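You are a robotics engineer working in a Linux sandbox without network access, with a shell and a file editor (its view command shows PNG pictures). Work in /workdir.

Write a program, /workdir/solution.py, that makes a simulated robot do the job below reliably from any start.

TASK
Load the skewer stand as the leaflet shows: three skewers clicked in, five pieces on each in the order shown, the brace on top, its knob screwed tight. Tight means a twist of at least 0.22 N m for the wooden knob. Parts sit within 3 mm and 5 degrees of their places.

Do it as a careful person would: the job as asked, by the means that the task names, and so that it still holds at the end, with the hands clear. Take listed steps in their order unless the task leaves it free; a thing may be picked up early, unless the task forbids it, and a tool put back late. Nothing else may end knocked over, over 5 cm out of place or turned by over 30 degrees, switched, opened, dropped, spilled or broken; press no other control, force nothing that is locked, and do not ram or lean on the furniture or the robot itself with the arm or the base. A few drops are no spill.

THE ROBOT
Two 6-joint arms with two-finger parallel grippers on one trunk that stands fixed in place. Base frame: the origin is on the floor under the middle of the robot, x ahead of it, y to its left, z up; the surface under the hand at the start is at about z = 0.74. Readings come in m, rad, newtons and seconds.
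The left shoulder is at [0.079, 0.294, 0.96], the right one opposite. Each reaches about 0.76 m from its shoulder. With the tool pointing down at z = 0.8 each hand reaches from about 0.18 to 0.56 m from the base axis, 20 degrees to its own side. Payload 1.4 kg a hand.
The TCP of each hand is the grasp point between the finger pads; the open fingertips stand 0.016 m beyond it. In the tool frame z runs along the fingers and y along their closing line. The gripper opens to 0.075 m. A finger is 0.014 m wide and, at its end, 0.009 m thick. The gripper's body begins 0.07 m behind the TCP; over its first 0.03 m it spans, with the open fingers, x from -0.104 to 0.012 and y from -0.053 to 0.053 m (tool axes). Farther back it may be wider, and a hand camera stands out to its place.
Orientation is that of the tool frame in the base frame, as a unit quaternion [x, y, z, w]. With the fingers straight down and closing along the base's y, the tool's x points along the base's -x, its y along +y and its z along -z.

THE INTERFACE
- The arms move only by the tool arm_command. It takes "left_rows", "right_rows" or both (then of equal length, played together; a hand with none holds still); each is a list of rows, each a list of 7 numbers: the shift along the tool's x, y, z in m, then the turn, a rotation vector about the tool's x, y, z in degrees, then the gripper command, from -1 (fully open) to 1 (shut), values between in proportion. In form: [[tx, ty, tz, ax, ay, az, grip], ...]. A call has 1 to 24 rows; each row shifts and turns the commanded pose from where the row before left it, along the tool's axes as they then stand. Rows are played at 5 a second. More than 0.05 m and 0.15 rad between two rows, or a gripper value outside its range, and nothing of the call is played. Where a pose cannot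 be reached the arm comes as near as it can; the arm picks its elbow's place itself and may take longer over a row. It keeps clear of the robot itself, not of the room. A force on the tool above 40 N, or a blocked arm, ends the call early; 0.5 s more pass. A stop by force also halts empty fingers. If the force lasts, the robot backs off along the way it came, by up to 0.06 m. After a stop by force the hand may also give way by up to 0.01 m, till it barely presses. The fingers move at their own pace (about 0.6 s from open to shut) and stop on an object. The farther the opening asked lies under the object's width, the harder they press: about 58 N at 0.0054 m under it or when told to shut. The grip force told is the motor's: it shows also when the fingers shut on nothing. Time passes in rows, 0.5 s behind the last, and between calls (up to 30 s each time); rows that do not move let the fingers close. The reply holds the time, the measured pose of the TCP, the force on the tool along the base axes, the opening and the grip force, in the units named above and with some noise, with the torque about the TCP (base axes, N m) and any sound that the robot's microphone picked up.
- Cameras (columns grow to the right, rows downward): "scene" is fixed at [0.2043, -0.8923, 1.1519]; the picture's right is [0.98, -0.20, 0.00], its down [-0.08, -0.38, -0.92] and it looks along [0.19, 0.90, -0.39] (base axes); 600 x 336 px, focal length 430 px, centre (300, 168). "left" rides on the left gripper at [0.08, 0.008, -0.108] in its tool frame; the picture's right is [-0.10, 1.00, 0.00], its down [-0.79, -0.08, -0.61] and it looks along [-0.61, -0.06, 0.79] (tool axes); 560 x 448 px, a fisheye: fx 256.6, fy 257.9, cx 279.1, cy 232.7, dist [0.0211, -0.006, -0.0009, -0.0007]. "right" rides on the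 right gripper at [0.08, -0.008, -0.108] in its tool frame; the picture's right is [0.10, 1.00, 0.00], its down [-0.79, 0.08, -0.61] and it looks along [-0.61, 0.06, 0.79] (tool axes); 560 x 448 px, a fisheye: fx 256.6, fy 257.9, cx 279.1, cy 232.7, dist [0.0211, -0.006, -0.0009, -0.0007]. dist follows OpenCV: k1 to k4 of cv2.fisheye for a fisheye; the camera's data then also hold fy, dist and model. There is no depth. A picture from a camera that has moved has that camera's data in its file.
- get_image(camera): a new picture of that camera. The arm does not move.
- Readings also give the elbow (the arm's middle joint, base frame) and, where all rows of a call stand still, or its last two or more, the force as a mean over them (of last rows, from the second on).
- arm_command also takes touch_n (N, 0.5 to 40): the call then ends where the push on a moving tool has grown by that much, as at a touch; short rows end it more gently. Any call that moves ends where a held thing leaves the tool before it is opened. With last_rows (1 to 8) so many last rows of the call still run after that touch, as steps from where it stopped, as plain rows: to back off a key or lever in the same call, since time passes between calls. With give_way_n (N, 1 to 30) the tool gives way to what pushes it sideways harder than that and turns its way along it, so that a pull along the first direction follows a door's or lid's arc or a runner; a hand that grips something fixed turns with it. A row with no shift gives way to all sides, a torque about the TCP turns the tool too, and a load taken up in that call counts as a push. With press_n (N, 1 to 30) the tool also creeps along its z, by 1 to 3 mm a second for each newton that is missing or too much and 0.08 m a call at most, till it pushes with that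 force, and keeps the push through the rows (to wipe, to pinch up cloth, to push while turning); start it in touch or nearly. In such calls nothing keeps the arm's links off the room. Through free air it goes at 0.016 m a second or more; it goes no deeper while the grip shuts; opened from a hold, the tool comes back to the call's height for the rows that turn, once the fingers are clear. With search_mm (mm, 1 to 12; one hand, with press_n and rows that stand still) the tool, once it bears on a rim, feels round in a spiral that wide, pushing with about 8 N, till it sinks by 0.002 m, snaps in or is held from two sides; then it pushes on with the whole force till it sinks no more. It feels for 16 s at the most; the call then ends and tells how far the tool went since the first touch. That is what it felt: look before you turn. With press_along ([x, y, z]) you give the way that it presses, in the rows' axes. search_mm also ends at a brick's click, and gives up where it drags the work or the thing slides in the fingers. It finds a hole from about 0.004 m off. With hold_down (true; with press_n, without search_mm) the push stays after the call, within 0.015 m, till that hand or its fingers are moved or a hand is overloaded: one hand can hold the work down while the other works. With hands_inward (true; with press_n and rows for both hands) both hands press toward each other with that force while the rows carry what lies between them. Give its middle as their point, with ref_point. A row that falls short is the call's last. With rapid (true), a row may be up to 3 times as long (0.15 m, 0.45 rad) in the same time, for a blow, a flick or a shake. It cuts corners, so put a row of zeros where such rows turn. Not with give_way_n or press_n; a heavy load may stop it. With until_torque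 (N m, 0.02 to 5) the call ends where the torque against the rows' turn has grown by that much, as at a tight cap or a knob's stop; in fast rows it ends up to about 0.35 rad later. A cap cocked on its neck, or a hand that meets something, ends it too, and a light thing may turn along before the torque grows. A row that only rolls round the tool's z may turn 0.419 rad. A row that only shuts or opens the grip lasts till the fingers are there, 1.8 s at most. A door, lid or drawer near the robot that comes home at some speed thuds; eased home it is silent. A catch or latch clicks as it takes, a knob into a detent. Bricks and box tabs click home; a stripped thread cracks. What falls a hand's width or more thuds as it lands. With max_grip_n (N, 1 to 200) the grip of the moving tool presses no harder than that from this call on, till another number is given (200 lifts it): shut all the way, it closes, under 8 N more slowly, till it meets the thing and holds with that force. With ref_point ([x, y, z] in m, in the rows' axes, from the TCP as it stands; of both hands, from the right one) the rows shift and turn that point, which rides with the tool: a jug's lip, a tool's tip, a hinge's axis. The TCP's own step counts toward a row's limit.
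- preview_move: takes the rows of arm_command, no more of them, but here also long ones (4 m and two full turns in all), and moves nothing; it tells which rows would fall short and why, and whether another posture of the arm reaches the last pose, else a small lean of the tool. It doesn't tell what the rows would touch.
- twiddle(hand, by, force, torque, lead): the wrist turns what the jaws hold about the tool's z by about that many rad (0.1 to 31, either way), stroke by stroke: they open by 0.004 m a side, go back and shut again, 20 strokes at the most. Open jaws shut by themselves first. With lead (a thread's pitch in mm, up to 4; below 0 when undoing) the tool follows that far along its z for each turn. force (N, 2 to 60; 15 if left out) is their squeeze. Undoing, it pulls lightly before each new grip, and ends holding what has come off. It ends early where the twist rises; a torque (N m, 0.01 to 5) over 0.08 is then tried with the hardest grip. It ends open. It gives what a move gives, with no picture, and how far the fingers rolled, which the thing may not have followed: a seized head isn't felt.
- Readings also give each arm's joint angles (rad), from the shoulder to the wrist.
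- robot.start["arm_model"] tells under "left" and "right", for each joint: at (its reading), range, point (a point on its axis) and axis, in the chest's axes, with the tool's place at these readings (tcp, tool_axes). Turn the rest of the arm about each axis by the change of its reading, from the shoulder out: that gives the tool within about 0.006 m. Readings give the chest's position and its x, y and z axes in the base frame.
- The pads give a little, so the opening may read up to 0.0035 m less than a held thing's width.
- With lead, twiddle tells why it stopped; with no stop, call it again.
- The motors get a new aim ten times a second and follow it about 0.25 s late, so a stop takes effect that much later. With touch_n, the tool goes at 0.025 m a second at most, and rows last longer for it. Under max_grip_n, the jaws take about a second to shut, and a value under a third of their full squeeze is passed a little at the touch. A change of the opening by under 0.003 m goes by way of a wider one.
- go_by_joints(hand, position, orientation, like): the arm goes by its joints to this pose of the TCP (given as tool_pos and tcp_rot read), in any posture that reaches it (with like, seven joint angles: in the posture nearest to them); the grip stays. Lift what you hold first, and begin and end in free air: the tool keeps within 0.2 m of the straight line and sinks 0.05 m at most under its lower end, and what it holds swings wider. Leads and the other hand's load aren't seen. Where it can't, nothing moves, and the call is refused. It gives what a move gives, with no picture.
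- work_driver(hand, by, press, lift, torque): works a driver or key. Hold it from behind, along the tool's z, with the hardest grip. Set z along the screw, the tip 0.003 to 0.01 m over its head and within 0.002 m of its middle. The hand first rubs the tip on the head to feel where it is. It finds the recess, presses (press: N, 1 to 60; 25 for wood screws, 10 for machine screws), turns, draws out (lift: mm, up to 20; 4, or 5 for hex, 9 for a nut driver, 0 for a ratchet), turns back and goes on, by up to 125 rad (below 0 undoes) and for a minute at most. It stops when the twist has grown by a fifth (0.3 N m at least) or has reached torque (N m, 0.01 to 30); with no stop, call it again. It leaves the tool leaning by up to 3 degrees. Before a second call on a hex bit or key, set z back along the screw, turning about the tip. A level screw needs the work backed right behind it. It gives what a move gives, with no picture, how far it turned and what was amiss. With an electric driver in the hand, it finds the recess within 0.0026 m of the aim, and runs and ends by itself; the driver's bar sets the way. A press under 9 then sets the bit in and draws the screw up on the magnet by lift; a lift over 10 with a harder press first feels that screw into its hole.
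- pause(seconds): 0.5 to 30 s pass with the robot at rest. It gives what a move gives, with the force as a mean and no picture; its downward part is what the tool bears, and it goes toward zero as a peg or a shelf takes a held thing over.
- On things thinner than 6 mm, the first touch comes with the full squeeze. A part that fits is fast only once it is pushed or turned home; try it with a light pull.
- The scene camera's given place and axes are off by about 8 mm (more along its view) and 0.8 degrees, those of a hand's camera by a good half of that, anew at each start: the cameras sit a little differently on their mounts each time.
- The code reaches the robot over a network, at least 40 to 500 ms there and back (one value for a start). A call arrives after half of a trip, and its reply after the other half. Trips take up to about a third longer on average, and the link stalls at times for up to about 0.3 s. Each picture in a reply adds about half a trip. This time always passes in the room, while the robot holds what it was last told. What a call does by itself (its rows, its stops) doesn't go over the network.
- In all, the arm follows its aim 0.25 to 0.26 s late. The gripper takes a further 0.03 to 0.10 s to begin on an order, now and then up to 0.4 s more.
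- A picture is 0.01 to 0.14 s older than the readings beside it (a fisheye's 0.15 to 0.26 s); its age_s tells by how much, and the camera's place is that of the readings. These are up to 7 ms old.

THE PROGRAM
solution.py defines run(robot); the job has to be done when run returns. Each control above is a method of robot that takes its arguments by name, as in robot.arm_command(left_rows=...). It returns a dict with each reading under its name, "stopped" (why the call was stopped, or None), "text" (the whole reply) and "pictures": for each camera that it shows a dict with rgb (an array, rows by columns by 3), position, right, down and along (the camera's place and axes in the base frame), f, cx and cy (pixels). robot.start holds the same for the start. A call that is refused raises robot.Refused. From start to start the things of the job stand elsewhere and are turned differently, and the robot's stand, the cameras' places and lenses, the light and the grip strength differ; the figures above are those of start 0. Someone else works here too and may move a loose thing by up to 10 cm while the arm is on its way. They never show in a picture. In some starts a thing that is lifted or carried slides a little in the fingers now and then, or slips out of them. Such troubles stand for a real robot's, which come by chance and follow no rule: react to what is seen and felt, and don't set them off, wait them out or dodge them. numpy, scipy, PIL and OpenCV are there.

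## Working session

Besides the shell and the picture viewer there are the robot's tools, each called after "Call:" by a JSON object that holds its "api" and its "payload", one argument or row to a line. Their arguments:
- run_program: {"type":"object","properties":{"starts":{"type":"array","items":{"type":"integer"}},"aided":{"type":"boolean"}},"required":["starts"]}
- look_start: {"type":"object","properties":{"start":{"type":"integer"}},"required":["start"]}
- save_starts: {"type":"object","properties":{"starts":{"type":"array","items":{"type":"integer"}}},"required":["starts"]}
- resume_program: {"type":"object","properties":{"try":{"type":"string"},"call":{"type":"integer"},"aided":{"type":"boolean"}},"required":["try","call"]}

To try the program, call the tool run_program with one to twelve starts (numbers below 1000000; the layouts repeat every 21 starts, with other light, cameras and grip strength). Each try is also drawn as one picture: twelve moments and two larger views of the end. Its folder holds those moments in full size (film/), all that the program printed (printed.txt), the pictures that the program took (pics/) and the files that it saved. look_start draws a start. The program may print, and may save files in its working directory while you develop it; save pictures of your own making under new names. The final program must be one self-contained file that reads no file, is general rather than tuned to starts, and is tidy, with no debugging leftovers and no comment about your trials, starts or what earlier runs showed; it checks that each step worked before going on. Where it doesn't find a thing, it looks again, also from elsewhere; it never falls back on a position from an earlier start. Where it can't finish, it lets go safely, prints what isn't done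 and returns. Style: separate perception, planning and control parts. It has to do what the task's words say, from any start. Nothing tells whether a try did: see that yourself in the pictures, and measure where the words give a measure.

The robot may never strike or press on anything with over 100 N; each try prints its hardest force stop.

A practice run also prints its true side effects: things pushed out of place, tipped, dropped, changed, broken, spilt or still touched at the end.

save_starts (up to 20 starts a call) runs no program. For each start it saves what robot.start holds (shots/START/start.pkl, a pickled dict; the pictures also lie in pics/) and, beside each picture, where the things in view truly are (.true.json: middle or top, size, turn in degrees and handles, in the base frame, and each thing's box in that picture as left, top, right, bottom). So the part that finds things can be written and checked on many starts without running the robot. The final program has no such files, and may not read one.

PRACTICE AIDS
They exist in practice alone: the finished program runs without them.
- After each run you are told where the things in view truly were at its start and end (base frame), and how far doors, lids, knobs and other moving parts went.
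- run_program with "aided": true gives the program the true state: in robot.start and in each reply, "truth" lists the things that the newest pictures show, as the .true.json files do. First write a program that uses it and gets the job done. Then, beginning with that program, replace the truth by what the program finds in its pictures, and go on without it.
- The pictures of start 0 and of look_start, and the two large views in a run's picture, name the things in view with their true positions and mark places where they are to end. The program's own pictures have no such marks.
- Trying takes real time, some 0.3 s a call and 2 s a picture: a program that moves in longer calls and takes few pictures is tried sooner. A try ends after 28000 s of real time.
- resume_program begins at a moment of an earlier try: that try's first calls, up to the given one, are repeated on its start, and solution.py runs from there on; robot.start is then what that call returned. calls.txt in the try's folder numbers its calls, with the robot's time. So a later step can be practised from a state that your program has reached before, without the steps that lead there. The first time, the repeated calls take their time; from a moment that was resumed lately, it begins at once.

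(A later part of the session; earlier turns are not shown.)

```bash
cd /workdir/dev; cat m7_job.py
```

```text
# ======================================================================================
# The job
# ======================================================================================

# Hand, place, azimuth and tilt (degrees) of the poses from which the table is surveyed.
LOOKOUTS = [("left", 0.28, 0.26, 1.0, -10, 0), ("right", 0.30, -0.40, 0.99, 0, 0), ("right", 0.44, -0.34, 0.98, 20, 12),
            ("right", 0.42, -0.12, 0.99, 45, 15), ("right", 0.30, -0.17, 1.0, 15, 0), ("right", 0.27, -0.27, 0.90, 35, 10),
            ("right", 0.27, -0.42, 0.99, -15, 0), ("left", 0.46, 0.22, 0.98, -10, 15), ("left", 0.48, 0.20, 0.87, -30, 25),
            ("left", 0.31, 0.14, 0.87, -40, 12), ("left", 0.30, 0.10, 0.99, -40, 10), ("left", 0.40, 0.0, 0.99, -45, 22)]
# Changes of the joint angles by which further rounds see the table from elsewhere.
VARIATIONS = np.array([[0, 0, 0, 0, 0, 0], [0.12, -0.05, 0, -0.2, 0, 0.15], [-0.12, -0.1, -0.1, 0.1, 0, -0.15]])
PARKS = {"left": Pose([0.28, 0.36, 0.99], leaning(0.0, 0.0)), "right": Pose([0.27, -0.42, 0.99], leaning(-15 * DEG, 0.0))}

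# How a kind is handled: the grip force, how exactly it is aimed, how far aside it is tried next,
# the force that counts as a touch, and how far beyond its place it is pushed.
Handling = collections.namedtuple("Handling", "grip tolerance aside touch push")
HANDLING = {**{kind: Handling(25, 1.2 * MM, 3 * MM, 9, 0) for kind in PIECES},
            SKEWER: Handling(200, 0.8 * MM, 2.5 * MM, 15, 15 * MM),
            BRACE: Handling(200, 0.6 * MM, 1.2 * MM, 8, 5 * MM),
            KNOB: Handling(200, 0.6 * MM, 1.6 * MM, 8, 4 * MM)}
CLEARANCE = 7 * MM
PITCH = 1.25 * MM
TIGHT = 0.33
PATIENCE = 20


class Setback(Exception):
    """A step that didn't work and has to be begun anew."""


class Surprise(Setback):
    """A setback after which the whole table has to be looked over again."""


class Job:
    def __init__(self, robot):
        readings = dict(robot.start)
        self.robot = robot  #DEV
        self.hands = {side: Hand(robot, side, readings) for side in ("left", "right")}
        self.kins = {side: hand.kin for side, hand in self.hands.items()}
        self.lookouts = [(self.hands[side], self.kins[side].inverse(Pose(place, leaning(azimuth * DEG, tilt * DEG)))[0])
                         for side, *place, azimuth, tilt in LOOKOUTS]
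        self.variations = itertools.cycle(VARIATIONS)
        self.scene, self.tight = None, False

    # ---- The steps in their order ----

    def work(self):
        self.survey()
        self.load_stand()

    def load_stand(self):
        tries = collections.Counter()
        while not self.tight:
            kind = self.scene.next_kind or KNOB
            tries[kind] += 1
            if tries[kind] > PATIENCE:
                raise Setback(f"no headway with the {kind.name}")
            try:
                self.advance()
            except Setback as setback:
                print(f"Setback with the {kind.name}: {setback}")
                self.recover(isinstance(setback, Surprise))

    def advance(self):
        """Moves one thing, as a rule onto the stand; when all are there, tightens the knob."""
        scene, kind = self.scene, self.scene.next_kind
        hand = next((hand for hand in self.hands.values() if hand.load), None)
        if hand:
            self.bring(hand, open_goals(scene, kind) if hand.load.kind is SKEWER else table_goals(scene, hand.load.kind))
        elif kind is None:
            self.tighten()
        else:
            transfer = next_transfer(self.kins, scene, kind)
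            if transfer is None:
                raise Surprise("there is no way to take it" if scene.of_kind(kind) else "it isn't to be seen")
            print('[%d %.0fs]' % (self.robot.n, self.hands['left'].readings['clock']), transfer.thing.kind.name, transfer.side, transfer.thing.pose.p / MM, 'to', transfer.end.p / MM, 'cost %.2f' % transfer.cost, 'tilt %.0f hold %.0f' % (angle_between(transfer.grasp.axis, -UP) / DEG, np.arcsin(-transfer.hold.R[2, 0]) / DEG))  #DEV
            self.pick(self.hands[transfer.side], transfer)
            self.bring(self.hands[transfer.side], [transfer.goal])

    def recover(self, look_round):
        """Gets the hands clear after a setback, and forgets a load that has gone."""
        for hand in self.hands.values():
            if hand.load and not hand.grips(hand.load.kind):
                hand.load, look_round = None, True
            if min(Obstacles(self.scene).arm_gaps(hand.kin, hand.q, hand.spheres())) < 0.01:
                hand.line(hand.tool.shifted(0.02 * UP), touch_n=15)
        if look_round:
            self.search()

    def finish(self):
        """Puts down whatever is still held and takes the hands away."""
        for hand in self.hands.values():
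            with contextlib.suppress(Setback):
                if hand.load:
                    self.bring(hand, table_goals(self.scene, hand.load.kind, lying=hand.load.kind is SKEWER))
            with contextlib.suppress(Setback):
                self.park(hand)

    def not_done(self):
        if self.scene is None:
            return ["everything"]
        lacking = [f"{self.scene.lacking(kind)} x {kind.name}" for kind in WANTED if self.scene.lacking(kind)]
        return lacking + ["tightening the knob"] * (not self.tight)

    # ---- Looking ----

    def survey(self):
        """Looks the table over with both hands, and from that finds the cameras' and the arms' errors and the scene."""
        for variation in VARIATIONS:
            views = []
            for hand, posture in self.lookouts:
                hand.through([posture + variation / 3])
                views.append(hand.look())
            for hand in self.hands.values():
                own = [view for view in views if view.kin is hand.kin]
                hand.mount = fit_mount(own)
                for view in own:
                    view.remount(hand.mount)
            stand, boards = calibrate(views)
            if len(boards) == len(BOARD_SIZES):
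                self.scene = Scene(views, stand, boards)
                print('survey', self.robot.n, 'stand', stand.p / MM, {k.name: len(self.scene.of_kind(k)) for k in WANTED})  #DEV
                return
        raise Setback("the stand and the boards weren't found")

    def search(self):
        """Looks the table over again, each time from other places, and finds the stand and all loose things anew."""
        views, variation = [], next(self.variations)
        for hand, posture in sorted(self.lookouts, key=lambda lookout: lookout[0].side):
            with contextlib.suppress(Setback):
                hand.opening = hand.opening if hand.load else hand.WIDEST
                self.travel(hand, self.clear_posture(hand, posture + variation))
                self.robot.tag = 'search'  #DEV
                views.append(hand.past_the_load(hand.look()))
        if views:
            self.scene.renew(views)
        print('search', self.robot.n, len(views), {k.name: len(self.scene.of_kind(k)) for k in WANTED})  #DEV

    def clear_posture(self, hand, posture):
        """The posture, or one a little higher at which the hand is well clear of everything."""
        postures, room = hand.kin.readings_for(hand.kin.true_pose(posture).shifted(np.outer([0, 0.03, 0.06], UP)))
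        clear = (room > 0.03) & (np.min(Obstacles(self.scene).arm_gaps(hand.kin, postures, hand.spheres()), 0) > 0.025)
        if not clear.any():
            raise Setback("there is no room to look from there")
        return postures[clear.argmax()]

    def see_stand(self, hand, view):
        stand = self.scene.stand_in(hand.past_the_load(view))
        if stand is None:
            raise Surprise("the stand doesn't show as it should")
        return stand

    def see_load(self, hand, view):
        """Updates how the load sits in the jaws."""
        self.check(hand)
        fit = fit_in_hand(view, hand.load)
        print('    in hand', (view.tool.inverse().point(fit.pose.p) - hand.load.taken.p) / MM, fit.x[3:] / DEG, 'agree %.2f' % fit.agreement)  #DEV
        if fit.agreement > 0.25:
            hand.load.pose = view.tool.inverse() @ fit.pose

    # ---- Moving ----

    def check(self, hand, stopped=None):
        if hand.load and not hand.grips(hand.load.kind):
            raise Surprise("it slipped out of the jaws")
        if stopped:
            raise Setback(stopped)

    def move(self, hand, posture):
        for margin in (0.028, 0.016, 0.008):
            way = route(hand.kin, hand.q, posture, Obstacles(self.scene), hand.spheres(), margin)
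            if way is not None:
                return self.check(hand, hand.through(way, 1.5 * margin))
        raise Setback("no free way")

    def park(self, hand):
        if norm(hand.tool.p - PARKS[hand.side].p) > 0.03:
            self.move(hand, hand.kin.readings_for(PARKS[hand.side])[0])

    def travel(self, hand, posture):
        """Moves a hand through free air, with the other one out of the way."""
        for other in self.hands.values():
            if other is not hand:
                self.park(other)
        self.move(hand, posture)

    # ---- Taking ----

    def pick(self, hand, transfer):
        scene, thing, kind = self.scene, transfer.thing, transfer.thing.kind
        thing.pose = kind.like(thing.pose, transfer.grasp @ transfer.hold.inverse())
        hold = thing.pose.inverse() @ transfer.grasp
        hand.opening = kind.opening
        self.travel(hand, hand.kin.readings_for(backed_off(transfer.grasp, HOVER))[0])
        self.robot.tag = 'hover ' + kind.name  #DEV
        view = hand.look()
        scene.update(view)
        if thing in scene.loose:
            scene.examine(view, thing)
        if thing not in scene.loose:
            raise Setback("it isn't where it was")
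        grasp = thing.pose @ hold
        moved = norm(grasp.p - transfer.grasp.p) > 0.015 or angle_between(grasp.axis, transfer.grasp.axis) > 15 * DEG
        if moved or np.isinf(grasping(hand.kin, Obstacles(scene, [thing]), kind, grasp[None], -LEAST)[0]):
            raise Setback("it lies otherwise than it seemed")
        self.reach(hand, thing, hold)
        held = hand.tool.inverse() @ thing.pose
        hand.jaws(0, max_grip_n=HANDLING[kind].grip)
        print('    gap %.1f' % (hand.gap / MM), 'held', (held.p - hold.inverse().p) / MM)  #DEV
        if not hand.grips(kind):
            hand.jaws(kind.opening)
            hand.line(backed_off(hand.tool, HOVER))
            raise Setback("the jaws missed it")
        hand.load = Load(kind, squared(kind, held, hand.gap))
        scene.loose.remove(thing)
        self.check(hand, hand.line(hand.tool.shifted(LIFT * UP)))

    def reach(self, hand, thing, hold):
        """Brings the open jaws round a thing."""
        self.check(hand, hand.line(backed_off(thing.pose @ hold, 0.022)))
        touched = hand.line(thing.pose @ hold, touch_n=12)
        self.robot.tag = 'at ' + thing.kind.name  #DEV
        fit = refit(hand.look(), thing.kind, thing.pose, (2, 2, 1, 1, 1, 1) if thing.kind is SKEWER else (2, 2, 2, 1.5, 1.5, 3))
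        print('    at', fit.x[:3] / MM, fit.x[3:] / DEG, 'agree %.2f' % fit.agreement, 'err', (hand.tool.p - (fit.pose @ hold).p) / MM)  #DEV
        if fit.agreement > 0.25:
            thing.pose = fit.pose
        if fit.agreement > 0.25 and norm(hand.tool.p - (thing.pose @ hold).p) > 2.5 * MM:
            touched = hand.line(Pose((thing.pose @ hold).p, hand.tool.R), touch_n=12)
        if fit.agreement < 0.25 or norm(hand.tool.p - (thing.pose @ hold).p) > 7 * MM:
            hand.line(backed_off(hand.tool, HOVER))
            raise Setback(touched or "it isn't between the jaws")

    # ---- Placing ----

    def bring(self, hand, goals):
        """Takes the load to the best of the goals and leaves it there."""
        kind, obstacles, hold = hand.load.kind, Obstacles(self.scene), hand.load.pose.inverse()
        for least in (LEAST, -2 * LEAST):
            options = [(*(column[0] for column in placing(hand.kin, obstacles, kind, hold[None], goal, least)), goal)
                       for goal in goals]
            first, last, cost, goal = min(options, key=lambda option: option[2], default=(None, None, np.inf, None))
            if np.isfinite(cost):
                break
        else:
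            raise Setback("it can't be put there as it is held")
        self.travel(hand, hand.kin.readings_for(first @ hold)[0])
        if goal.seat is None:
            self.set_down(hand, last)
        else:
            self.fit_on(hand, goal, (last.p - (self.scene.stand @ goal.seat).p)[2])

    def let_go(self, hand):
        kind, hand.load = hand.load.kind, None
        hand.jaws(kind.opening)
        self.check(hand, hand.line(backed_off(hand.tool, 0.04)))

    def set_down(self, hand, pose):
        kind = hand.load.kind
        self.robot.tag = 'set down ' + kind.name  #DEV
        self.see_load(hand, hand.look())
        for _ in range(2):
            if (hand.tool @ hand.load.pose).p[2] > pose.p[2] + 4 * MM:
                hand.line(pose.shifted(-3 * MM * UP) @ hand.load.pose.inverse(), touching=True, touch_n=8)
        self.check(hand)
        print('    set down', ((hand.tool @ hand.load.pose).p - pose.p) / MM)  #DEV
        self.scene.loose.append(Thing(kind, rested(kind, pose)))
        self.let_go(hand)

    def align(self, hand, goal, aside):
        """Sets the load's foot over its mate, or by aside (away from the camera, to its right) beside it; returns that place."""
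        kind = hand.load.kind
        tolerance = HANDLING[kind].tolerance
        for _ in range(5):
            self.robot.tag = 'over ' + kind.name  #DEV
            view = hand.look()
            self.see_load(hand, view)
            seat = self.see_stand(hand, view) @ goal.seat
            ahead = unit((hand.foot - view.pose.p) * [1, 1, 0])
            mouth = seat.point((goal.mouth - goal.seat.p[2]) * UP) + aside @ [ahead, np.cross(ahead, UP)]
            pose, miss = hand.tool @ hand.load.pose, mouth - hand.foot_at(hand.dipped(mouth[2]))
            yaw = bearing(seat.R[:, 0]) if kind is BRACE else None
            print('    miss', miss[:2] / MM, 'height %.1f lean %.1f' % ((hand.foot - mouth)[2] / MM, angle_between(pose.axis, UP) / DEG))  #DEV
            lean = angle_between(pose.axis, UP) > (5 if kind in PIECES else 3) * DEG
            if lean or hand.foot[2] - mouth[2] > 16 * MM or norm(miss[:2]) > 7 * MM:
                R = turn_onto(pose.axis, UP) @ pose.R
                R = R if yaw is None else about(2, wrap(yaw - bearing(R[:, 0]), kind.symmetry)) @ R
                self.check(hand, hand.line(Pose(mouth + CLEARANCE * UP - kind.foot, R) @ hand.load.pose.inverse()))
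                hand.aim_at(mouth, 2 * tolerance, yaw)
            else:
                hand.aim_at(mouth, tolerance, yaw)
                if norm(miss[:2]) < 4 * tolerance:
                    break
        return mouth

    def fit_on(self, hand, goal, rise):
        """Puts the load on its mate, lets go of it at rise above its seat, and sees that it is there."""
        scene, kind = self.scene, hand.load.kind
        depth = goal.mouth - goal.seat.p[2] - kind.foot[2] - rise
        for aside in np.array([(0, 0), (0, 0), (1, 0), (-1, 0), (0, 1), (0, -1)]) * HANDLING[kind].aside:
            mouth = self.align(hand, goal, aside)
            entered = self.enter(hand, mouth, depth)
            self.check(hand)
            if entered:
                break
            hand.load = Load(kind, hand.load.pose, bumped=True)
            hand.line(hand.tool.shifted((mouth[2] + CLEARANCE + 3 * MM - hand.foot[2]) * UP))
        else:
            raise Setback("it doesn't go on")
        thing = Thing(kind, goal.seat.shifted(rise * UP * (kind is KNOB)))
        scene.fitted.append(thing)
        hand.heard = ""
        self.let_go(hand)
        self.robot.tag = 'done ' + kind.name  #DEV
        if "pop" in hand.heard or not scene.shows(hand.look(), thing):
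            scene.fitted.remove(thing)
            if not kind.skin:
                scene.loose.append(Thing(kind, scene.stand @ thing.pose))
            raise Surprise("it didn't stay in its place")

    def enter(self, hand, mouth, depth):
        """Lowers the load onto its mate; returns whether it went on. Friction in the arm may feign a touch."""
        kind, handling = hand.load.kind, HANDLING[hand.load.kind]
        hand.heard = ""
        hand.dip(mouth[2] - 6 * MM, touching=True)
        print('    dipped %.1f' % ((mouth[2] - hand.foot[2]) / MM), 'off', (hand.foot - mouth)[:2] / MM, 'F', hand.read('contact_force'))  #DEV
        if kind is KNOB:
            return self.start_thread(hand, mouth)
        reached = -np.inf
        for _ in range(4):
            before, force = reached, handling.touch * (1.7 if reached > 7 * MM else 1)
            reached = hand.lower(mouth, depth + handling.push, force)
            if self.is_home(hand, reached - depth) or reached < before + 1.5 * MM:
                break
        return self.is_home(hand, reached - depth) or kind in PIECES and reached > kind.height + 4 * MM

    @staticmethod
    def is_home(hand, beyond):
        if hand.load.kind is SKEWER:
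            return "snap" in hand.heard or "click" in hand.heard
        return beyond > (-8 * MM if hand.load.kind in PIECES else -3.5 * MM)

    def start_thread(self, hand, mouth):
        """Turns the knob under a light push; returns whether it has sunk onto the stud."""
        before, tool = hand.foot[2], hand.tool.shifted(mouth - (LEAD_IN + 3 * MM) * UP - hand.foot)
        hand.spin(tool, mouth, -110 * DEG, touching=True)
        after = hand.foot[2]
        print('    thread: below mouth %.1f then %.1f' % ((mouth[2] - before) / MM, (mouth[2] - after) / MM), hand.read('contact_force'))  #DEV
        if before - after > 3.5 * MM or mouth[2] - after > 4.5 * MM:
            return True
        hand.line(hand.tool.shifted(0.011 * UP), touching=True)
        print('    pulled %.1f' % ((hand.foot[2] - after) / MM), hand.read('contact_force'))  #DEV
        if hand.foot[2] - after < 3 * MM:
            hand.line(hand.tool.shifted(-MM * UP), touching=True)
            return True
        hand.spin(hand.tool, mouth, 110 * DEG)
        return False

    # ---- Tightening ----

    def tighten(self):
        """Screws the knob down stroke by stroke, and measures the twist that it bears."""
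        scene, knob = self.scene, self.scene.fitted[-1]
        planned = (scene.stand @ knob.pose).p
        stroke = best_stroke(self.kins, scene, planned)
        if stroke is None:
            raise Setback("no hand can turn it")
        hand, first, angle = self.hands[stroke[0]], *stroke[1:]
        hand.opening = KNOB.opening
        self.travel(hand, hand.kin.readings_for(first.shifted(0.02 * UP))[0])
        self.robot.tag = 'tighten'  #DEV
        view = hand.look()
        centre = (self.see_stand(hand, view) @ knob.pose).p
        first = first.shifted(centre - planned)
        print('[%d] tighten' % self.robot.n, hand.side, 'angle %.2f tilt %.0f' % (angle, angle_between(first.axis, -UP) / DEG), centre / MM)  #DEV
        self.check(hand, hand.line(first))
        for _ in range(int(44 / angle) + 1):
            hand.jaws(0, max_grip_n=200)
            if not hand.grips(KNOB):
                scene.fitted.remove(knob)
                break
            sink = np.clip(knob.pose.p[2] + KNOB.foot[2] - BRACE_TOP, 0, PITCH * angle / (2 * np.pi))
            stopped = hand.spin(first, centre, -angle, sink, touching=True, until_torque=0.3)
            print('    stroke', (hand.tool.p - TABLE * UP) / MM, 'F', hand.read('contact_force'), 'M', hand.read('moment'))  #DEV
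            first, knob.pose = first.shifted(-sink * UP), knob.pose.shifted(-sink * UP)
            self.tight = bool(stopped) and hand.wind_up(centre, TIGHT) > TIGHT
            if self.tight:
                hand.spin(hand.tool, centre, 0.005)
                break
            hand.jaws(KNOB.opening)
            back = (bearing(first.R[:, 1]) - bearing(hand.tool.R[:, 1]) + 0.3) % (2 * np.pi) - 0.3
            hand.spin(Pose(centre, about(2, -back)) @ first.shifted(-centre), centre, back, stride=0.04)
        hand.jaws(KNOB.opening)
        hand.line(hand.tool.shifted(0.025 * UP))
        self.robot.tag = 'tight'  #DEV
        hand.look()  #DEV
        if not self.tight:
            raise (Surprise if scene.lacking(KNOB) else Setback)("it doesn't get tight")


def run(robot):
    job = Job(robot)
    try:
        job.work()
    except (Setback, robot.Refused) as trouble:
        print(f"Giving up: {trouble}")
    if job.scene:
        job.finish()
    print("Not done: " + ", ".join(job.not_done()) if job.not_done() else "The stand is loaded and its knob is tight.")
```

```bash
cd /workdir/dev; sed -n 1,330p m4_things.py
```

```text
# ======================================================================================
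# Perception: the things on the table
# ======================================================================================

TABLE = 0.74
BOARD = 10 * MM

SOCKETS = 64 * MM * heading(np.array([180, 60, -60]) * DEG)
SOCKET_TOP = 26.5 * MM
COLLAR_TOP = 30.5 * MM
SKEWER_LENGTH = 147 * MM
SHOULDER_TOP = 155.5 * MM
BRACE_TOP = 169.5 * MM
STUD_TOP = 182 * MM
TRAY = 5 * MM
RIM_PARTS = [Part("dark", lathe((107.8, 18.4), (99, 0), corners=120), 17.4 * MM)]
SOCKET_PARTS = [Part("brass", lathe((10.8, 5), (10.8, 26.4)) + at, 12 * MM) for at in SOCKETS]
POST_PARTS = [Part(None, lathe((4.9, 20), (4.9, 154.5)), 30 * MM), Part(None, lathe((10.1, 154.5), (10.1, 155.4))),
              Part(None, lathe((3.65, 155.4), (3.65, 181.9)))]
SHAFT = lathe((2.95, 0), (2.95, 136.6), (0.4, 146.8), corners=16)
PEG = Pose([-0.045, 0, 0.026])
BOARD_SIZES = {"white": (319.6, 209.7), "wood": (269.5, 189.7)}


def on_table(xy, yaw=0.0, height=0.0):
    return Pose([xy[0], xy[1], TABLE + height], about(2, yaw))


def board_parts(name):
    return [Part(name, slab(*BOARD_SIZES[name], 12, (0, 0), (0, 10)), 9 * MM)]


def spins(period):
    """Turns about a thing's axis that leave it looking the same; a period of 0 stands for a round thing."""
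    return Pose(np.zeros(3), about(2, np.arange(0, 2 * np.pi - 0.01, period or 15 * DEG)))


class Kind:
    """A sort of loose thing, in its own frame with z along its axis.

    parts give its outline and holes what shows besides from close by, pucks (x, y, z, radius, half height)
    enclose it, width is what the jaws span, tips the heights at which the fingertips may end, symmetry the turn
    after which it looks the same (0 if round), and skin the middling hue and chroma by which it is known.
    It can be gripped alike in each of the attitudes in sides, at the cost in skews.
    """

    def __init__(self, name, parts, pucks, width, tips, symmetry=0, skin=None, holes=()):
        self.name, self.parts, self.holes, self.symmetry, self.skin = name, parts, list(holes), symmetry * DEG, skin
        self.pucks, self.width, self.tips = np.array(pucks, float) * MM, width * MM, np.array(tips) * MM
        self.body = np.vstack([part.body for part in parts])
        self.height = np.ptp(self.body[:, 2])
        self.foot = (self.pucks[:, 2] - self.pucks[:, 4]).min() * UP
        self.opening = self.width + 14 * MM
        self.twins = self.sides = spins(self.symmetry)
        self.skews = 0.0

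    def matches(self, view, blob):
        hue, chroma = (np.median(plane[blob[:, 1], blob[:, 0]]) for plane in (view.hue, view.chroma))
        return self.skin[0] < hue < self.skin[1] and self.skin[2] < chroma < self.skin[3]

    def close_up(self, view, pose):
        """The parts that show from close by."""
        return self.parts + self.holes

    def like(self, pose, other):
        """Of the poses in which the thing looks the same as in pose, the one turned most like other."""
        twins = pose @ self.twins
        twin = twins[np.sum(twins.R * other.R, (1, 2)).argmax()]
        return twin if self.symmetry else Pose(twin.p, turn_onto(other.axis, twin.axis) @ other.R)


class Piece(Kind):
    """A piece of food: round or square with rounded edges, a hole along its axis, and alike at both ends."""

    def __init__(self, name, width, height, corner, edge, skin):
        rounding = [(edge, -height / 2), (0.3 * edge, 0.3 * edge - height / 2), (0, edge - height / 2)]
        body = slab(width, width, corner, *rounding, *[(inset, -z) for inset, z in rounding])
        super().__init__(name, [Part(name, body)], [(0, 0, 0, norm(body[:, :2]).max() / MM, height / 2)], width,
                         [z - height / 2 for z in (12, 8, 3.5) if height - z > 11], 90 * (corner < width / 2), skin)
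        self.twins, self.sides = (Pose(np.zeros(3), np.vstack([R, about(0, np.pi) @ R])) for R in (self.twins.R, spins(0).R))
        spans = np.ptp(self.sides.inverse().points(body)[..., 1], axis=-1)
        self.skews = 3 * ramp(spans - self.width, 0.5 * MM, 6.5 * MM)
        self.opening = max(self.opening, spans.max() + 10 * MM)

    def close_up(self, view, pose):
        facing = unit(view.pose.p - pose.p) @ pose.axis
        hole = Part(None, lathe((4.5, np.sign(facing) * self.height / 2 / MM)))
        return self.parts + [hole] * int(abs(facing) > 0.3)


PIECES = [Piece("onion", 34.7, 18, 17.35, 1.3, (-48, -15, 0.18, 1.0)),
          Piece("pork", 30.5, 27, 7.8, 2.0, (8, 28, 0.18, 0.38)),
          Piece("pickle", 29.0, 19, 14.5, 1.4, (85, 112, 0.4, 1.3)),
          Piece("sausage", 30.8, 23, 15.4, 1.2, (10, 30, 0.38, 0.9)),
          Piece("pineapple", 30.7, 20, 6.4, 2.2, (72, 85, 0.5, 1.3))]
SKEWER = Kind("skewer", [Part("steel", lathe((10.3, -0.6))), Part(None, SHAFT, 8 * MM)],
              [(0, 0, -2, 9.5, 2), (0, 0, -12, 5, 5)] + [(0, 0, z, 3, 10) for z in range(17, 138, 20)], 5.8, (90, 100))
BRACE_ARM = slab(44, 12.7, 0.1, (0, 5.1)) + [0.035, 0, 0]
BRACE = Kind("brace", [Part("steel", lathe((15.1, 14.2)))]
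             + [Part("steel", BRACE_ARM @ about(2, bearing(at)).T) for at in SOCKETS]
             + [Part("steel", lathe((10.25, 5.9)) + at) for at in SOCKETS],
             [(0, 0, 7, 15, 7)] + [(*at[:2] * f / MM, 3, 9.8, 3) for at in SOCKETS for f in (0.4, 0.7, 1)],
             29, (6.5,), 120,
             holes=[Part(None, lathe((4.7, 14.21)))] + [Part(None, lathe((4.3, 5.91)) + at) for at in SOCKETS])
KNOB = Kind("knob", [Part("knob", lathe((10.4, -12.3), (17.6, -6.4), (17.6, 4.3), (16.2, 6.4))),
                     Part(None, lathe((10.4, -27), (10.4, -12.3)))],
            [(0, 0, -1, 17.6, 7.4), (0, 0, -17.5, 10.4, 9.5)], 35, (-6,), 0, (32, 44, 0.36, 0.7))
WANTED = {SKEWER: 3, **{kind: 3 for kind in PIECES}, BRACE: 1, KNOB: 1}


class Thing:
    def __init__(self, kind, pose):
        self.kind, self.pose = kind, pose


class Load(Thing):
    """A thing in the jaws: its pose in the tool frame, that pose as it was taken, and whether it has bumped since."""

    def __init__(self, kind, pose, bumped=False):
        super().__init__(kind, pose)
        self.taken, self.bumped = pose, bumped


def guess_stand(view):
    """A rough pose of the stand, from brass sockets on a dark tray."""
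    spots = []
    for blob in view.blobs("brass"):
        spot = view.on_level(blob.mean(0), TABLE + 0.018)
        around = spot + 0.03 * heading(np.arange(12) * np.pi / 6)
        if 0.2 < spot[0] < 0.7 and abs(spot[1]) < 0.45 and view.at("dark", around).mean() > 0.6:
            spots.append(spot)
    disc = lathe((35, 18), (90, 18), corners=18)
    best, least = None, 0.75
    for a, b in itertools.permutations(spots, 2):
        if abs(norm(b - a) - norm(SOCKETS[1] - SOCKETS[0])) < 0.025:
            yaw = bearing(b - a) - bearing(SOCKETS[1] - SOCKETS[0])
            middle = (a + b) / 2 - about(2, yaw) @ (SOCKETS[0] + SOCKETS[1]) / 2
            pose = on_table(middle, wrap(yaw, 120 * DEG))
            points = pose.points(disc)
            score = view.at("dark", points)[view.sees(points)].sum() / max(view.sees(points).sum(), 20)
            if score > least:
                best, least = pose, score
    return best


def fit_from_afar(view, parts, pose, doubt, reaches):
    """A fixed thing in a picture whose own pose is uncertain by doubt (shift, turn)."""
    relative = view.pose.inverse() @ pose
    return Fit([view], parts, lambda x: view.pose.nudged(-x) @ relative, np.repeat(doubt, 3), reaches)


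def plan_view(views, material, height, step):
    """A map of the table: grid points at a height, and how much they look like the material."""
    flat = np.mgrid[0.14:0.86:step, -0.70:0.52:step].transpose(1, 2, 0)
    grid = np.dstack([flat, np.full(flat.shape[:2], TABLE + height)])
    total, weights = 0.0, 1e-9
    for view in views:
        uv, sight = view.project(grid), grid - view.pose.p
        weight = (sample(view.free, uv) > 0.99) * (sight[..., 2] / norm(sight) ** 2) ** 4
        total, weights = total + sample(view.colour(material), uv) * weight, weights + weight
    return grid, (total / weights).astype(np.float32)


def best_match(grid, plan, pattern, radius, yaws):
    """Where a pattern (a function of x and y: 1 on the material, -1 off it) suits a map best, and how well."""
    step = grid[1, 0, 0] - grid[0, 0, 0]
    count = int(radius / step)
    offsets = np.mgrid[-count:count + 1, -count:count + 1].transpose(1, 2, 0) * step
    best = (-np.inf, None)
    for yaw in yaws:
        wanted = pattern(*np.moveaxis(offsets @ about(2, yaw)[:2, :2], 2, 0))
        kernel = (wanted > 0) / np.sum(wanted > 0) - (wanted < 0) / np.sum(wanted < 0)
        score = cv2.filter2D(plan, -1, kernel.astype(np.float32), borderType=cv2.BORDER_CONSTANT)
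        at = np.unravel_index(score.argmax(), score.shape)
        if score[at] > best[0]:
            best = (score[at], Pose(grid[at], about(2, yaw)))
    return best


def find_board(views, name):
    half = np.array(BOARD_SIZES[name]) * MM / 2

    def pattern(x, y):
        outside = np.maximum(abs(x) - half[0], abs(y) - half[1])
        return -np.sign(outside) * (abs(outside) < 0.03)

    score, pose = best_match(*plan_view(views, name, BOARD, 0.004), pattern, norm(half + 0.03),
                             np.arange(-90, 90, 3) * DEG)
    fit = fit_pose(views, board_parts(name), pose.shifted(-BOARD * UP), (0.01, 1e-5, 1e-5, 3 * DEG), (8, 4))
    return fit.pose if score > 0.4 else None


def find_leaflet(views, stand):
    """The middle of the leaflet's foot, the edge of the paper beyond the stand."""
    grid, plan = plan_view(views, "white", 0.0, 0.004)
    ahead = grid - stand.p
    plan *= (abs(ahead[..., 0] - 0.24) < 0.14) & (abs(ahead[..., 1]) < 0.4)
    return best_match(grid, plan, lambda x, y: np.sign(x) * (abs(x) < 0.016) * (abs(y) < 0.21), 0.22,
                      np.arange(-30, 31, 2) * DEG)[1]


def find_brace(views):
    def pattern(x, y):
        along, across = (np.stack([x, y], -1) @ axes[:, :2].T / 0.064 for axes in (SOCKETS, np.cross(UP, SOCKETS)))
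        outside = np.hypot(along - np.clip(along, 0, 0.066), across).min(-1) - 0.006
        return (outside < 0) * 1.0 - ((outside > 0.006) & (outside < 0.02))

    guesses = [best_match(*plan_view(views, "steel", height, 0.003), pattern, 0.095, np.arange(0, 120, 5) * DEG)[1]
               for height in (0.011, 0.031)]
    fit = max((fit_pose(views, BRACE.parts, guess.shifted(-0.005 * UP), (0.005, 0.006, 6 * DEG, 5 * DEG), (7, 4, 3, 2))
               for guess in guesses), key=lambda fit: fit.support)
    return [Thing(BRACE, fit.pose)] if fit.agreement > 0.45 else []


def find_skewers(views, board):
    """The skewers that stand in the holder on the wooden board."""
    fits = [fit_pose(views, SKEWER.parts[:1], board @ Pose([0.1025, y, 0.0345]), (0.003, 1e-5, 1e-5, 1e-5), (4, 2))
            for y in (0.055, 0.0, -0.055)]
    return [Thing(SKEWER, fit.pose) for fit in fits if fit.agreement > 0.35]


def spot(view, kinds):
    """(kind, middle) for each patch that has the colour and about the size of a thing on the table."""
    spots = []
    for kind in kinds:
        for blob in view.blobs(kind.name, 30):
            at = view.on_level(blob.mean(0), TABLE + (0.022 if kind is KNOB else BOARD / 2 + kind.height / 2))
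            if kind.matches(view, blob) and 0.16 < at[0] < 0.86 and abs(at[1]) < 0.7:
                rim = silhouette(view, Pose(at), kind.parts[0].body)[1]
                size = len(blob) / cv2.contourArea(rim.astype(np.float32))
                if (0.25 if kind is KNOB else 0.5) < size < 1.5 and sample(view.free, rim).mean() > 0.85:
                    spots.append((kind, at))
    return spots


def gather(views, kinds, stand):
    """(kind, middle, views that show it) for each thing spotted, the best attested first."""
    groups = []
    for view in views:
        for kind, at in spot(view, kinds):
            if norm(stand.points(SOCKETS)[:, :2] - at[:2]).min() < 0.022:
                continue
            sight = at - view.pose.p
            entry = (at, (sight[2] / norm(sight) ** 2) ** 4, view)
            group = next((g for k, g in groups if k is kind and norm(g[0][0] - at) < 0.024), None)
            if group is None:
                groups.append((kind, [entry]))
            else:
                group.append(entry)
                group.sort(key=lambda e: -e[1])
    groups.sort(key=lambda item: -sum(e[1] ** 0.25 for e in item[1]))
    return [(kind, np.average([e[0] for e in group], 0, [e[1] for e in group]), [e[2] for e in group])
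            for kind, group in groups]


def hole_evidence(views, kind, pose):
    """How clearly a dark hole shows where a piece at pose would have one, from 0 to 1."""
    if kind not in PIECES:
        return 0.7
    evidence, weights = 0.0, 0.1
    for view in views:
        facing = unit(view.pose.p - pose.p) @ pose.axis
        z = np.sign(facing) * kind.height / 2 / MM
        hole, flesh = (view.at("shade", pose.points(lathe((r, z), corners=10))).mean() for r in (1.5, 8))
        weight = max(abs(facing) - 0.25, 0)
        evidence, weights = evidence + weight * np.clip((hole - flesh) / 0.4, 0, 1), weights + weight
    return evidence / weights


def fit_resting(views, kind, at, R, level, tilt_spread, reaches=(5, 3, 2)):
    """Fits a thing whose lowest point rests at level, starting from the attitude R."""
    def place(x):
        turned = turn(x[3:]) @ R
        return Pose([at[0] + x[0], at[1] + x[1], level + x[2] - (kind.body @ turned[2]).min()], turned)

    spread = [0.008, 0.008, 1.2 * MM, tilt_spread, tilt_spread, 25 * DEG]
    return Fit(views, kind.parts, place, spread, reaches)


def resting_poses(views, kind, at, levels, by_edge):
    """How a piece or the knob near at may lie: (score, pose) for flat, leaning and on its side, the best first."""
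    def best(attitudes, levels, tilt_spread, penalty):
        fits = [fit_resting(views, kind, start(level), R, level, tilt_spread) for R in attitudes for level in levels]
        scores = [fit.agreement + 0.3 * hole_evidence(views, kind, fit.pose) for fit in fits]
        return max(scores) - penalty, fits[np.argmax(scores)].pose

    def start(level):
        return at if len(views) > 1 else views[0].on_level(views[0].project(at), level + kind.height / 2)

    yaws = [about(2, yaw * DEG) for yaw in ((0, 30, 60) if kind.symmetry else (0,))]
    ways = [about(2, azimuth * DEG) for azimuth in range(0, 360, 45)]
    found = [best(yaws + [about(0, np.pi)] * (kind is KNOB), levels, 0.3 * DEG, 0.0)]
    if found[0][0] < 1.08:
        leaning_ = [way @ about(1, 25 * DEG) @ way.T @ found[0][1].R for way in ways[::2]]
        lying = [way @ about(1, 70 * DEG) for way in ways] if kind is KNOB else [way @ about(1, np.pi / 2) for way in ways[:4]]
        found += [best(leaning_, levels[:1], 15 * DEG, 0.07 if by_edge else 0.2), best(lying, levels, 3 * DEG, 0.07)]
    return sorted(found, key=lambda item: -item[0])


class Landmark:
    """A fixed outline for the bundle adjustment; spread is (level shift, height, tilt, turn)."""

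    def __init__(self, parts, pose, spread=(0.03, 1e-5, 1e-5, 10 * DEG)):
        self.parts, self.pose, self.spread = parts, pose, np.array(spread)[[0, 0, 1, 2, 2, 3]]


def adjust(views, landmarks, arms, reach, matches=None):
    """Bundle adjustment: the joint errors of the given arms, the views' poses and the landmarks' poses together."""
    if matches is None:
        matches = [(i, j, trace(view, mark.pose, mark.parts, reach))
                   for i, view in enumerate(views) for j, mark in enumerate(landmarks)]
    rows = [(np.full(found.sum(), i), np.full(found.sum(), j), points[found],
             unit(np.cross(*(views[i].rays(edge[found] + k * normal[found, ::-1] * [1, -1]) for k in (0, 1))))
             @ views[i].pose.R * views[i].focal[0])
            for i, j, (points, edge, normal, found) in matches if found.sum() > max(8, 0.5 * len(found))]
    if not rows:
        return
    seen_in, part_of, points, planes = (np.concatenate(column) for column in zip(*rows))
    q, mounts = np.array([view.q for view in views]), stack([view.mount for view in views])
    read = stack([view.kin.true_pose(view.q) for view in views])
    places, freedom = stack([mark.pose for mark in landmarks]), np.array([mark.spread for mark in landmarks])
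    slack = np.repeat([0.8 * MM, 0.15 * DEG], 3)
    sizes = np.cumsum([len(arms) * len(Kinematics.ERROR_SPREAD), 6 * len(views)])

    def unpack(x):
        errors, strays, moves = np.split(x, sizes)
        errors = errors.reshape(-1, len(Kinematics.ERROR_SPREAD)) * Kinematics.ERROR_SPREAD
        tools = Pose(read.p, read.R)
        for kin, error in zip(arms, errors):
            own = np.array([view.kin is kin for view in views])
```

```bash
cd /workdir/dev; sed -n 330,604p m4_things.py
```

```text
            own = np.array([view.kin is kin for view in views])
            tool = kin.true_pose(q[own], error)
            tools.p[own], tools.R[own] = tool.p, tool.R
        return errors, (tools @ mounts).nudged(strays.reshape(-1, 6) * slack), places.nudged(moves.reshape(-1, 6) * freedom)

    def misses(x):
        _, cameras, poses = unpack(x)
        relative = (cameras[:, None].inverse() @ poses[None])[seen_in, part_of]
        return np.sum(unit(relative.point(points)) * planes, 1)

    start = np.concatenate([*(kin.error / Kinematics.ERROR_SPREAD for kin in arms), np.zeros(6 * len(views + landmarks))])
    errors, cameras, poses = unpack(descend(misses, start, reach, len(points))[0])
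    for kin, error in zip(arms, errors):
        kin.error = error
    for i, view in enumerate(views):
        view.pose = cameras[i]
    for j, mark in enumerate(landmarks):
        mark.pose = poses[j]


def calibrate(views):
    """Finds the arms' joint errors from the survey; returns the poses of the stand and the boards."""
    parts, guesses, matches = RIM_PARTS + SOCKET_PARTS, [], []
    for i, view in enumerate(views):
        guess = guess_stand(view)
        fit = guess and fit_from_afar(view, parts, guess, (0.02, 4 * DEG), (12, 8, 4, 2))
        if fit and fit.agreement > 0.55:
            guesses.append(guess)
            matches.append((i, 0, trace(view, fit.pose, parts, 2)))
    arms = list(dict.fromkeys(views[i].kin for i, *_ in matches))
    if len(arms) < 2:
        return None, {}
    stand = Landmark(parts, on_table(np.median([guess.p for guess in guesses], 0), bearing(guesses[0].R[:, 0])))
    for reach in (60, 4):
        adjust(views, [stand], arms, reach, matches)
    return register(views, stand, arms)


def register(views, stand, arms=()):
    """Makes the views agree on the stand (a landmark), the boards and the pieces; returns the first two's poses."""
    boards = {name: find_board(views, name) for name in BOARD_SIZES}
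    boards = {name: Landmark(board_parts(name), pose) for name, pose in boards.items() if pose}
    landmarks = [stand, *boards.values()]
    adjust(views, landmarks, arms, 6)
    for kind, at, shown in gather(views, PIECES, stand.pose)[:15]:
        fit = max((fit_pose(shown, kind.parts, Pose(at, about(2, yaw * DEG)), (0.006, 0.005, 1e-4, 25 * DEG), (5, 3))
                   for yaw in ((0, 30, 60) if kind.symmetry else (0,))), key=lambda fit: fit.support)
        if len(shown) > 2 and fit.agreement > 0.6:
            landmarks.append(Landmark(kind.parts, fit.pose, (0.02, 3 * MM, 1e-4, 5 * DEG)))
    for reach in (3, 2):
        adjust(views, landmarks, arms, reach)
    return stand.pose, {name: board.pose for name, board in boards.items()}


def colour_share(views, kind, pose):
    """How much of a thing's middle shows its colour in most views; not a number where it is out of sight."""
    points = pose.points(0.6 * kind.parts[0].body)
    shares = [view.at(kind.name, points[view.sees(points)]).mean() for view in views if view.sees(points).mean() > 0.7]
    return np.median(shares) if shares else np.nan


def refit(view, kind, pose, spread, frame=None):
    """A thing from close by; spread is how far it may have shifted (mm) and turned (degrees) in frame."""
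    spread = np.array(spread) * np.repeat([MM, DEG], 3)
    return track(view, kind.close_up(view, pose), pose, frame or Pose(pose.p), spread, kind in PIECES)


def fit_in_hand(view, load):
    """How a thing sits in the jaws: mostly as it was taken, but it may have slid down or pivoted."""
    tool, pose = view.tool, view.tool @ load.taken
    across = unit(np.cross(tool.R[:, 1], pose.axis))
    grip = Pose(tool.point(ANCHOR), np.transpose([across, np.cross(pose.axis, across), pose.axis]))

    def best(starts, spread):
        fits = [refit(view, load.kind, grip @ Pose(-drop * MM * UP, about(1, pivot * DEG)) @ grip.inverse() @ pose,
                      spread, grip) for pivot, drop in starts]
        return max(fits, key=lambda fit: fit.agreement + 0.02 * (fit is fits[0]))

    if load.kind is SKEWER:
        fit = best([(0, 0)], (1.2, 1, 1.5, 2, 3, 1) if load.bumped else (1.2, 1, 5, 2, 0.7, 1))
    else:
        fit = best([(0, 0), (-9, 0), (9, 0)], (1.8, 1.5, 3, 3, 4, 6))
    if fit.agreement < 0.55:
        slid = best([(0, 8), (0, 16), (-15, 0), (15, 0), (-28, 0), (28, 0)], (3, 1.5, 5, 3, 8, 10))
        fit = slid if slid.agreement > fit.agreement + 0.08 else fit
    return fit


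class Scene:
    """What is known of the table: the fixed things, the loose ones, and what the stand carries so far."""

    def __init__(self, views, stand, boards):
        self.stand, self.boards = stand, boards
        self.leaflet = find_leaflet(views, stand)
        self.loose, self.fitted = [], []
        self.take_stock(views)

    def of_kind(self, kind):
        return [thing for thing in self.loose if thing.kind is kind]

    def lacking(self, kind):
        """How many things of a kind are yet to go on the stand."""
        return WANTED[kind] - sum(thing.kind is kind for thing in self.fitted)

    @property
    def next_kind(self):
        return next((kind for kind in WANTED if self.lacking(kind)), None)

    def seats(self, kind):
        """Where on the stand, in its frame, the things of a kind that are lacking belong."""
        if kind in (BRACE, KNOB):
            return [(SHOULDER_TOP if kind is BRACE else BRACE_TOP) * UP - kind.foot]
        return [at + self.stack_top(socket) * UP - kind.foot * (kind in PIECES) for socket, at in enumerate(SOCKETS)
                if all(thing.kind is not kind for thing in self.on_socket(socket))]

    def on_socket(self, socket):
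        """The skewer and the pieces on a socket, from the bottom up."""
        return [thing for thing in self.fitted if norm(thing.pose.p[:2] - SOCKETS[socket, :2]) < 0.01]

    def stack_top(self, socket):
        return COLLAR_TOP + sum(thing.kind.height for thing in self.on_socket(socket)[1:])

    def brace_on_peg(self):
        return any(norm(thing.pose.p - (self.boards["wood"] @ PEG).p) < 0.015 for thing in self.of_kind(BRACE))

    def over_edge(self, at):
        """How far a point lies outside the nearest board, seen from above."""
        return min((abs(pose.inverse().point(at)[:2]) - np.array(BOARD_SIZES[name]) * MM / 2).max()
                   for name, pose in self.boards.items())

    def by_edge(self, at):
        """Whether a thing near at has a board's edge, the tray's rim or a socket to lean on."""
        from_rim = norm((at - self.stand.p)[:2]) - 0.104
        return min(abs(self.over_edge(at)), abs(from_rim), norm((at - self.stand.points(SOCKETS))[:, :2]).min() - 0.01) < 0.022

    def levels(self, at):
        """The heights of the surfaces on which a thing near at may rest, the lowest first."""
        if norm((at - self.stand.p)[:2]) < 0.1:
            return [TABLE + TRAY]
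        return [TABLE] * int(self.over_edge(at) > -0.012) + [TABLE + BOARD] * int(self.over_edge(at) < 0.008)

    def settled(self, pose):
        """The pose with a slight tilt taken out: what doesn't lean clearly, or has no edge to lean on, lies flat."""
        upright, limit = np.sign(pose.axis[2]) * UP, (9 if self.by_edge(pose.p) else 16) * DEG
        flat = Pose(pose.p, turn_onto(pose.axis, upright) @ pose.R)
        return flat if angle_between(pose.axis, upright) < limit else pose

    def stand_parts(self):
        """The outline of the stand as it now is."""
        parts = RIM_PARTS + POST_PARTS
        for socket, at in enumerate(SOCKETS):
            count, collar = len(self.on_socket(socket)), at + COLLAR_TOP * UP
            shaft = Part(None, SHAFT + collar, self.stack_top(socket) + 6 * MM)
            bare = Part("steel", SKEWER.parts[0].body + collar)
            parts = parts + ([SOCKET_PARTS[socket]], [shaft, bare], [shaft])[min(count, 2)]
        if not self.lacking(BRACE):
            parts = [part for part in parts if part is not POST_PARTS[2]] + [Part(None, lathe((3.65, 170), (3.65, 181.9)))]
            parts += [Part(part.material, part.body + SHOULDER_TOP * UP) for part in BRACE.parts]
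        return parts

    def stand_in(self, view):
        """The stand's pose as one view has it, or None if it isn't where it was."""
        fit = fit_pose([self.past_the_stacks(view)], self.stand_parts(), self.stand,
                       (4 * MM, 3 * MM, 0.25 * DEG, 0.25 * DEG), (8, 4, 2, 2))
        print('    stand', fit.x[:3] / MM, fit.x[3:] / DEG, 'agree %.2f' % fit.agreement)  #DEV
        return fit.pose if fit.agreement > 0.35 else None

    def past_the_stacks(self, view):
        """The view without the pieces on the skewers."""
        return view.without([(self.stand @ thing.pose).points(1.1 * thing.kind.body)
                             for thing in self.fitted if thing.kind in PIECES])

    def past_the_stand(self, view):
        """The view without the stand's post, its sockets and what it carries."""
        bodies = [part.body for part in POST_PARTS + SOCKET_PARTS]
        bodies += [thing.pose.points(1.15 * part.body) for thing in self.fitted for part in thing.kind.parts]
        return view.without([self.stand.points(body) for body in bodies])

    def renew(self, views):
        """Finds everything anew, from views that cover the table."""
        self.follow_stand(views)
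        masked = [self.past_the_stacks(view) for view in views]
        self.stand, boards = register(masked, Landmark(self.stand_parts(), self.stand, (0.01, 1e-5, 1e-5, DEG)))
        self.boards.update(boards)
        for view, registered in zip(views, masked):
            view.pose = registered.pose
        self.take_stock(views)

    def follow_stand(self, views):
        """Finds the stand again, wherever it has been moved to."""
        def pattern(x, y):
            return np.sign(0.105 - np.hypot(x, y)) * (np.hypot(x, y) < 0.125)

        middle = best_match(*plan_view(views, "dark", 0.012, 0.004), pattern, 0.13, [0.0])[1].p
        guesses = [on_table(middle, bearing(self.stand.R[:, 0]) + yaw * DEG) for yaw in range(-48, 61, 12)]
        fits = [fit_pose(views, self.stand_parts(), guess, (0.008, 1e-5, 1e-5, 5 * DEG), (8, 4, 2))
                for guess in [self.stand, *guesses]]
        best = max(fits, key=lambda fit: fit.support * (1 + 0.1 * (fit is fits[0])))
        print('    follow stand', (best.pose.p - self.stand.p) / MM, [round(fit.agreement, 2) for fit in fits])  #DEV
        if best.agreement > 0.3:
            self.stand = best.pose

    def take_stock(self, views):
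        """Finds all the loose things anew, and any piece that has fallen onto its skewer."""
        kind = self.next_kind
        if kind in PIECES:
            self.fitted += [Thing(kind, Pose(at)) for at in self.seats(kind)
                            if colour_share(views, kind, self.stand @ Pose(at)) > 0.5]
        views, known = [self.past_the_stand(view) for view in views], self.loose
        self.loose = find_brace(views) if self.lacking(BRACE) else []
        if self.lacking(SKEWER):
            self.loose += find_skewers(views, self.boards["wood"])
        for kinds in (PIECES, [KNOB]):
            self.look_for(views, kinds)
        for thing in known:
            if len(self.of_kind(thing.kind)) < self.lacking(thing.kind) and self._vacant(thing.kind, thing.pose.p):
                self.loose.append(thing)

    def look_for(self, views, kinds):
        """Adds the pieces or the knob that the views show where none is known."""
        for kind, at, shown in gather(views, [kind for kind in kinds if self.lacking(kind)], self.stand):
            paper = self.leaflet.inverse().point(at)
            if (paper[0] < 0.005 or abs(paper[1]) > 0.22) and self._vacant(kind, at):
                score, pose = resting_poses(shown[:5], kind, at, self.levels(at), self.by_edge(at))[0]
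                surplus = len(self.of_kind(kind)) >= self.lacking(kind)
                if score > (0.9 if surplus else 0.8 - 0.1 * len(shown[:4])) and self._vacant(kind, pose.p):
                    self.loose.append(Thing(kind, self.settled(pose)))
                    print('    new', kind.name, pose.p / MM, 'tilt %.0f score %.2f' % (angle_between(pose.axis, UP) / DEG, score), len(shown))  #DEV

    def _vacant(self, kind, at):
        return all(norm((thing.pose.p - at)[:2]) > (0.032 if kind is KNOB else 0.022)
                   for thing in self.loose if thing.kind.skin or thing.kind is kind)

    def update(self, view):
        """Drops the things that a view shows to be gone, and adds those that it shows anew."""
        view = self.past_the_stand(view)
        near = sorted((thing for thing in self.loose if thing.kind.skin), key=lambda thing: norm(thing.pose.p - view.pose.p))
        unhidden = view
        for thing in near:
            if colour_share([unhidden], thing.kind, thing.pose) < 0.1 and norm(thing.pose.p - view.pose.p) < 0.33:
                print('    gone', thing.kind.name, thing.pose.p / MM)  #DEV
                self.loose.remove(thing)
            else:
                unhidden = unhidden.without([thing.pose.points(thing.kind.body)])
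        self.look_for([view], PIECES + [KNOB])

    def examine(self, view, thing):
        """Refits a loose thing from close by, and drops it if it isn't there."""
        kind, view = thing.kind, self.past_the_stand(view)
        spread = (5, 5, 2, 1, 1, 1) if kind is SKEWER else (5, 5, 2, 4, 4, 5)
        starts = [thing.pose]
        if kind.skin:
            spots = [at for _, at in spot(view, [kind]) if norm(at - thing.pose.p) < 0.03]
            at = min(spots, key=lambda at: norm(at - thing.pose.p), default=thing.pose.p)
            starts += [kind.like(pose, thing.pose) for _, pose in resting_poses([view], kind, at, self.levels(at), self.by_edge(at))]
        fits = [refit(view, kind, start, spread) for start in starts]
        print('    ways', ['%.0f: %.2f' % (angle_between(fit.pose.axis, UP) / DEG, fit.agreement) for fit in fits])  #DEV
        fit = max(fits, key=lambda fit: fit.agreement + 0.07 * (fit is fits[0]) + 0.15 * hole_evidence([view], kind, fit.pose))
        print('    examine', (fit.pose.p - thing.pose.p) / MM, 'tilt %.0f agree %.2f' % (angle_between(fit.pose.axis, UP) / DEG, fit.agreement))  #DEV
        thing.pose = fit.pose if kind is BRACE else self.settled(fit.pose)
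        if fit.agreement < 0.3:
            self.loose.remove(thing)

    def shows(self, view, thing):
        """Whether a view bears out that a thing is in its place on the stand."""
        pose = (self.stand_in(view) or self.stand) @ thing.pose
        if thing.kind.skin:
            share = colour_share([view], thing.kind, pose)
            print('    shows', share)  #DEV
            return not share < 0.2
        fit = refit(view, thing.kind, pose, (1, 1, 2, 2, 2, 2))
        print('    shows', fit.x[:3] / MM, fit.x[3:] / DEG, 'agree %.2f' % fit.agreement)  #DEV
        return fit.agreement > 0.25
```

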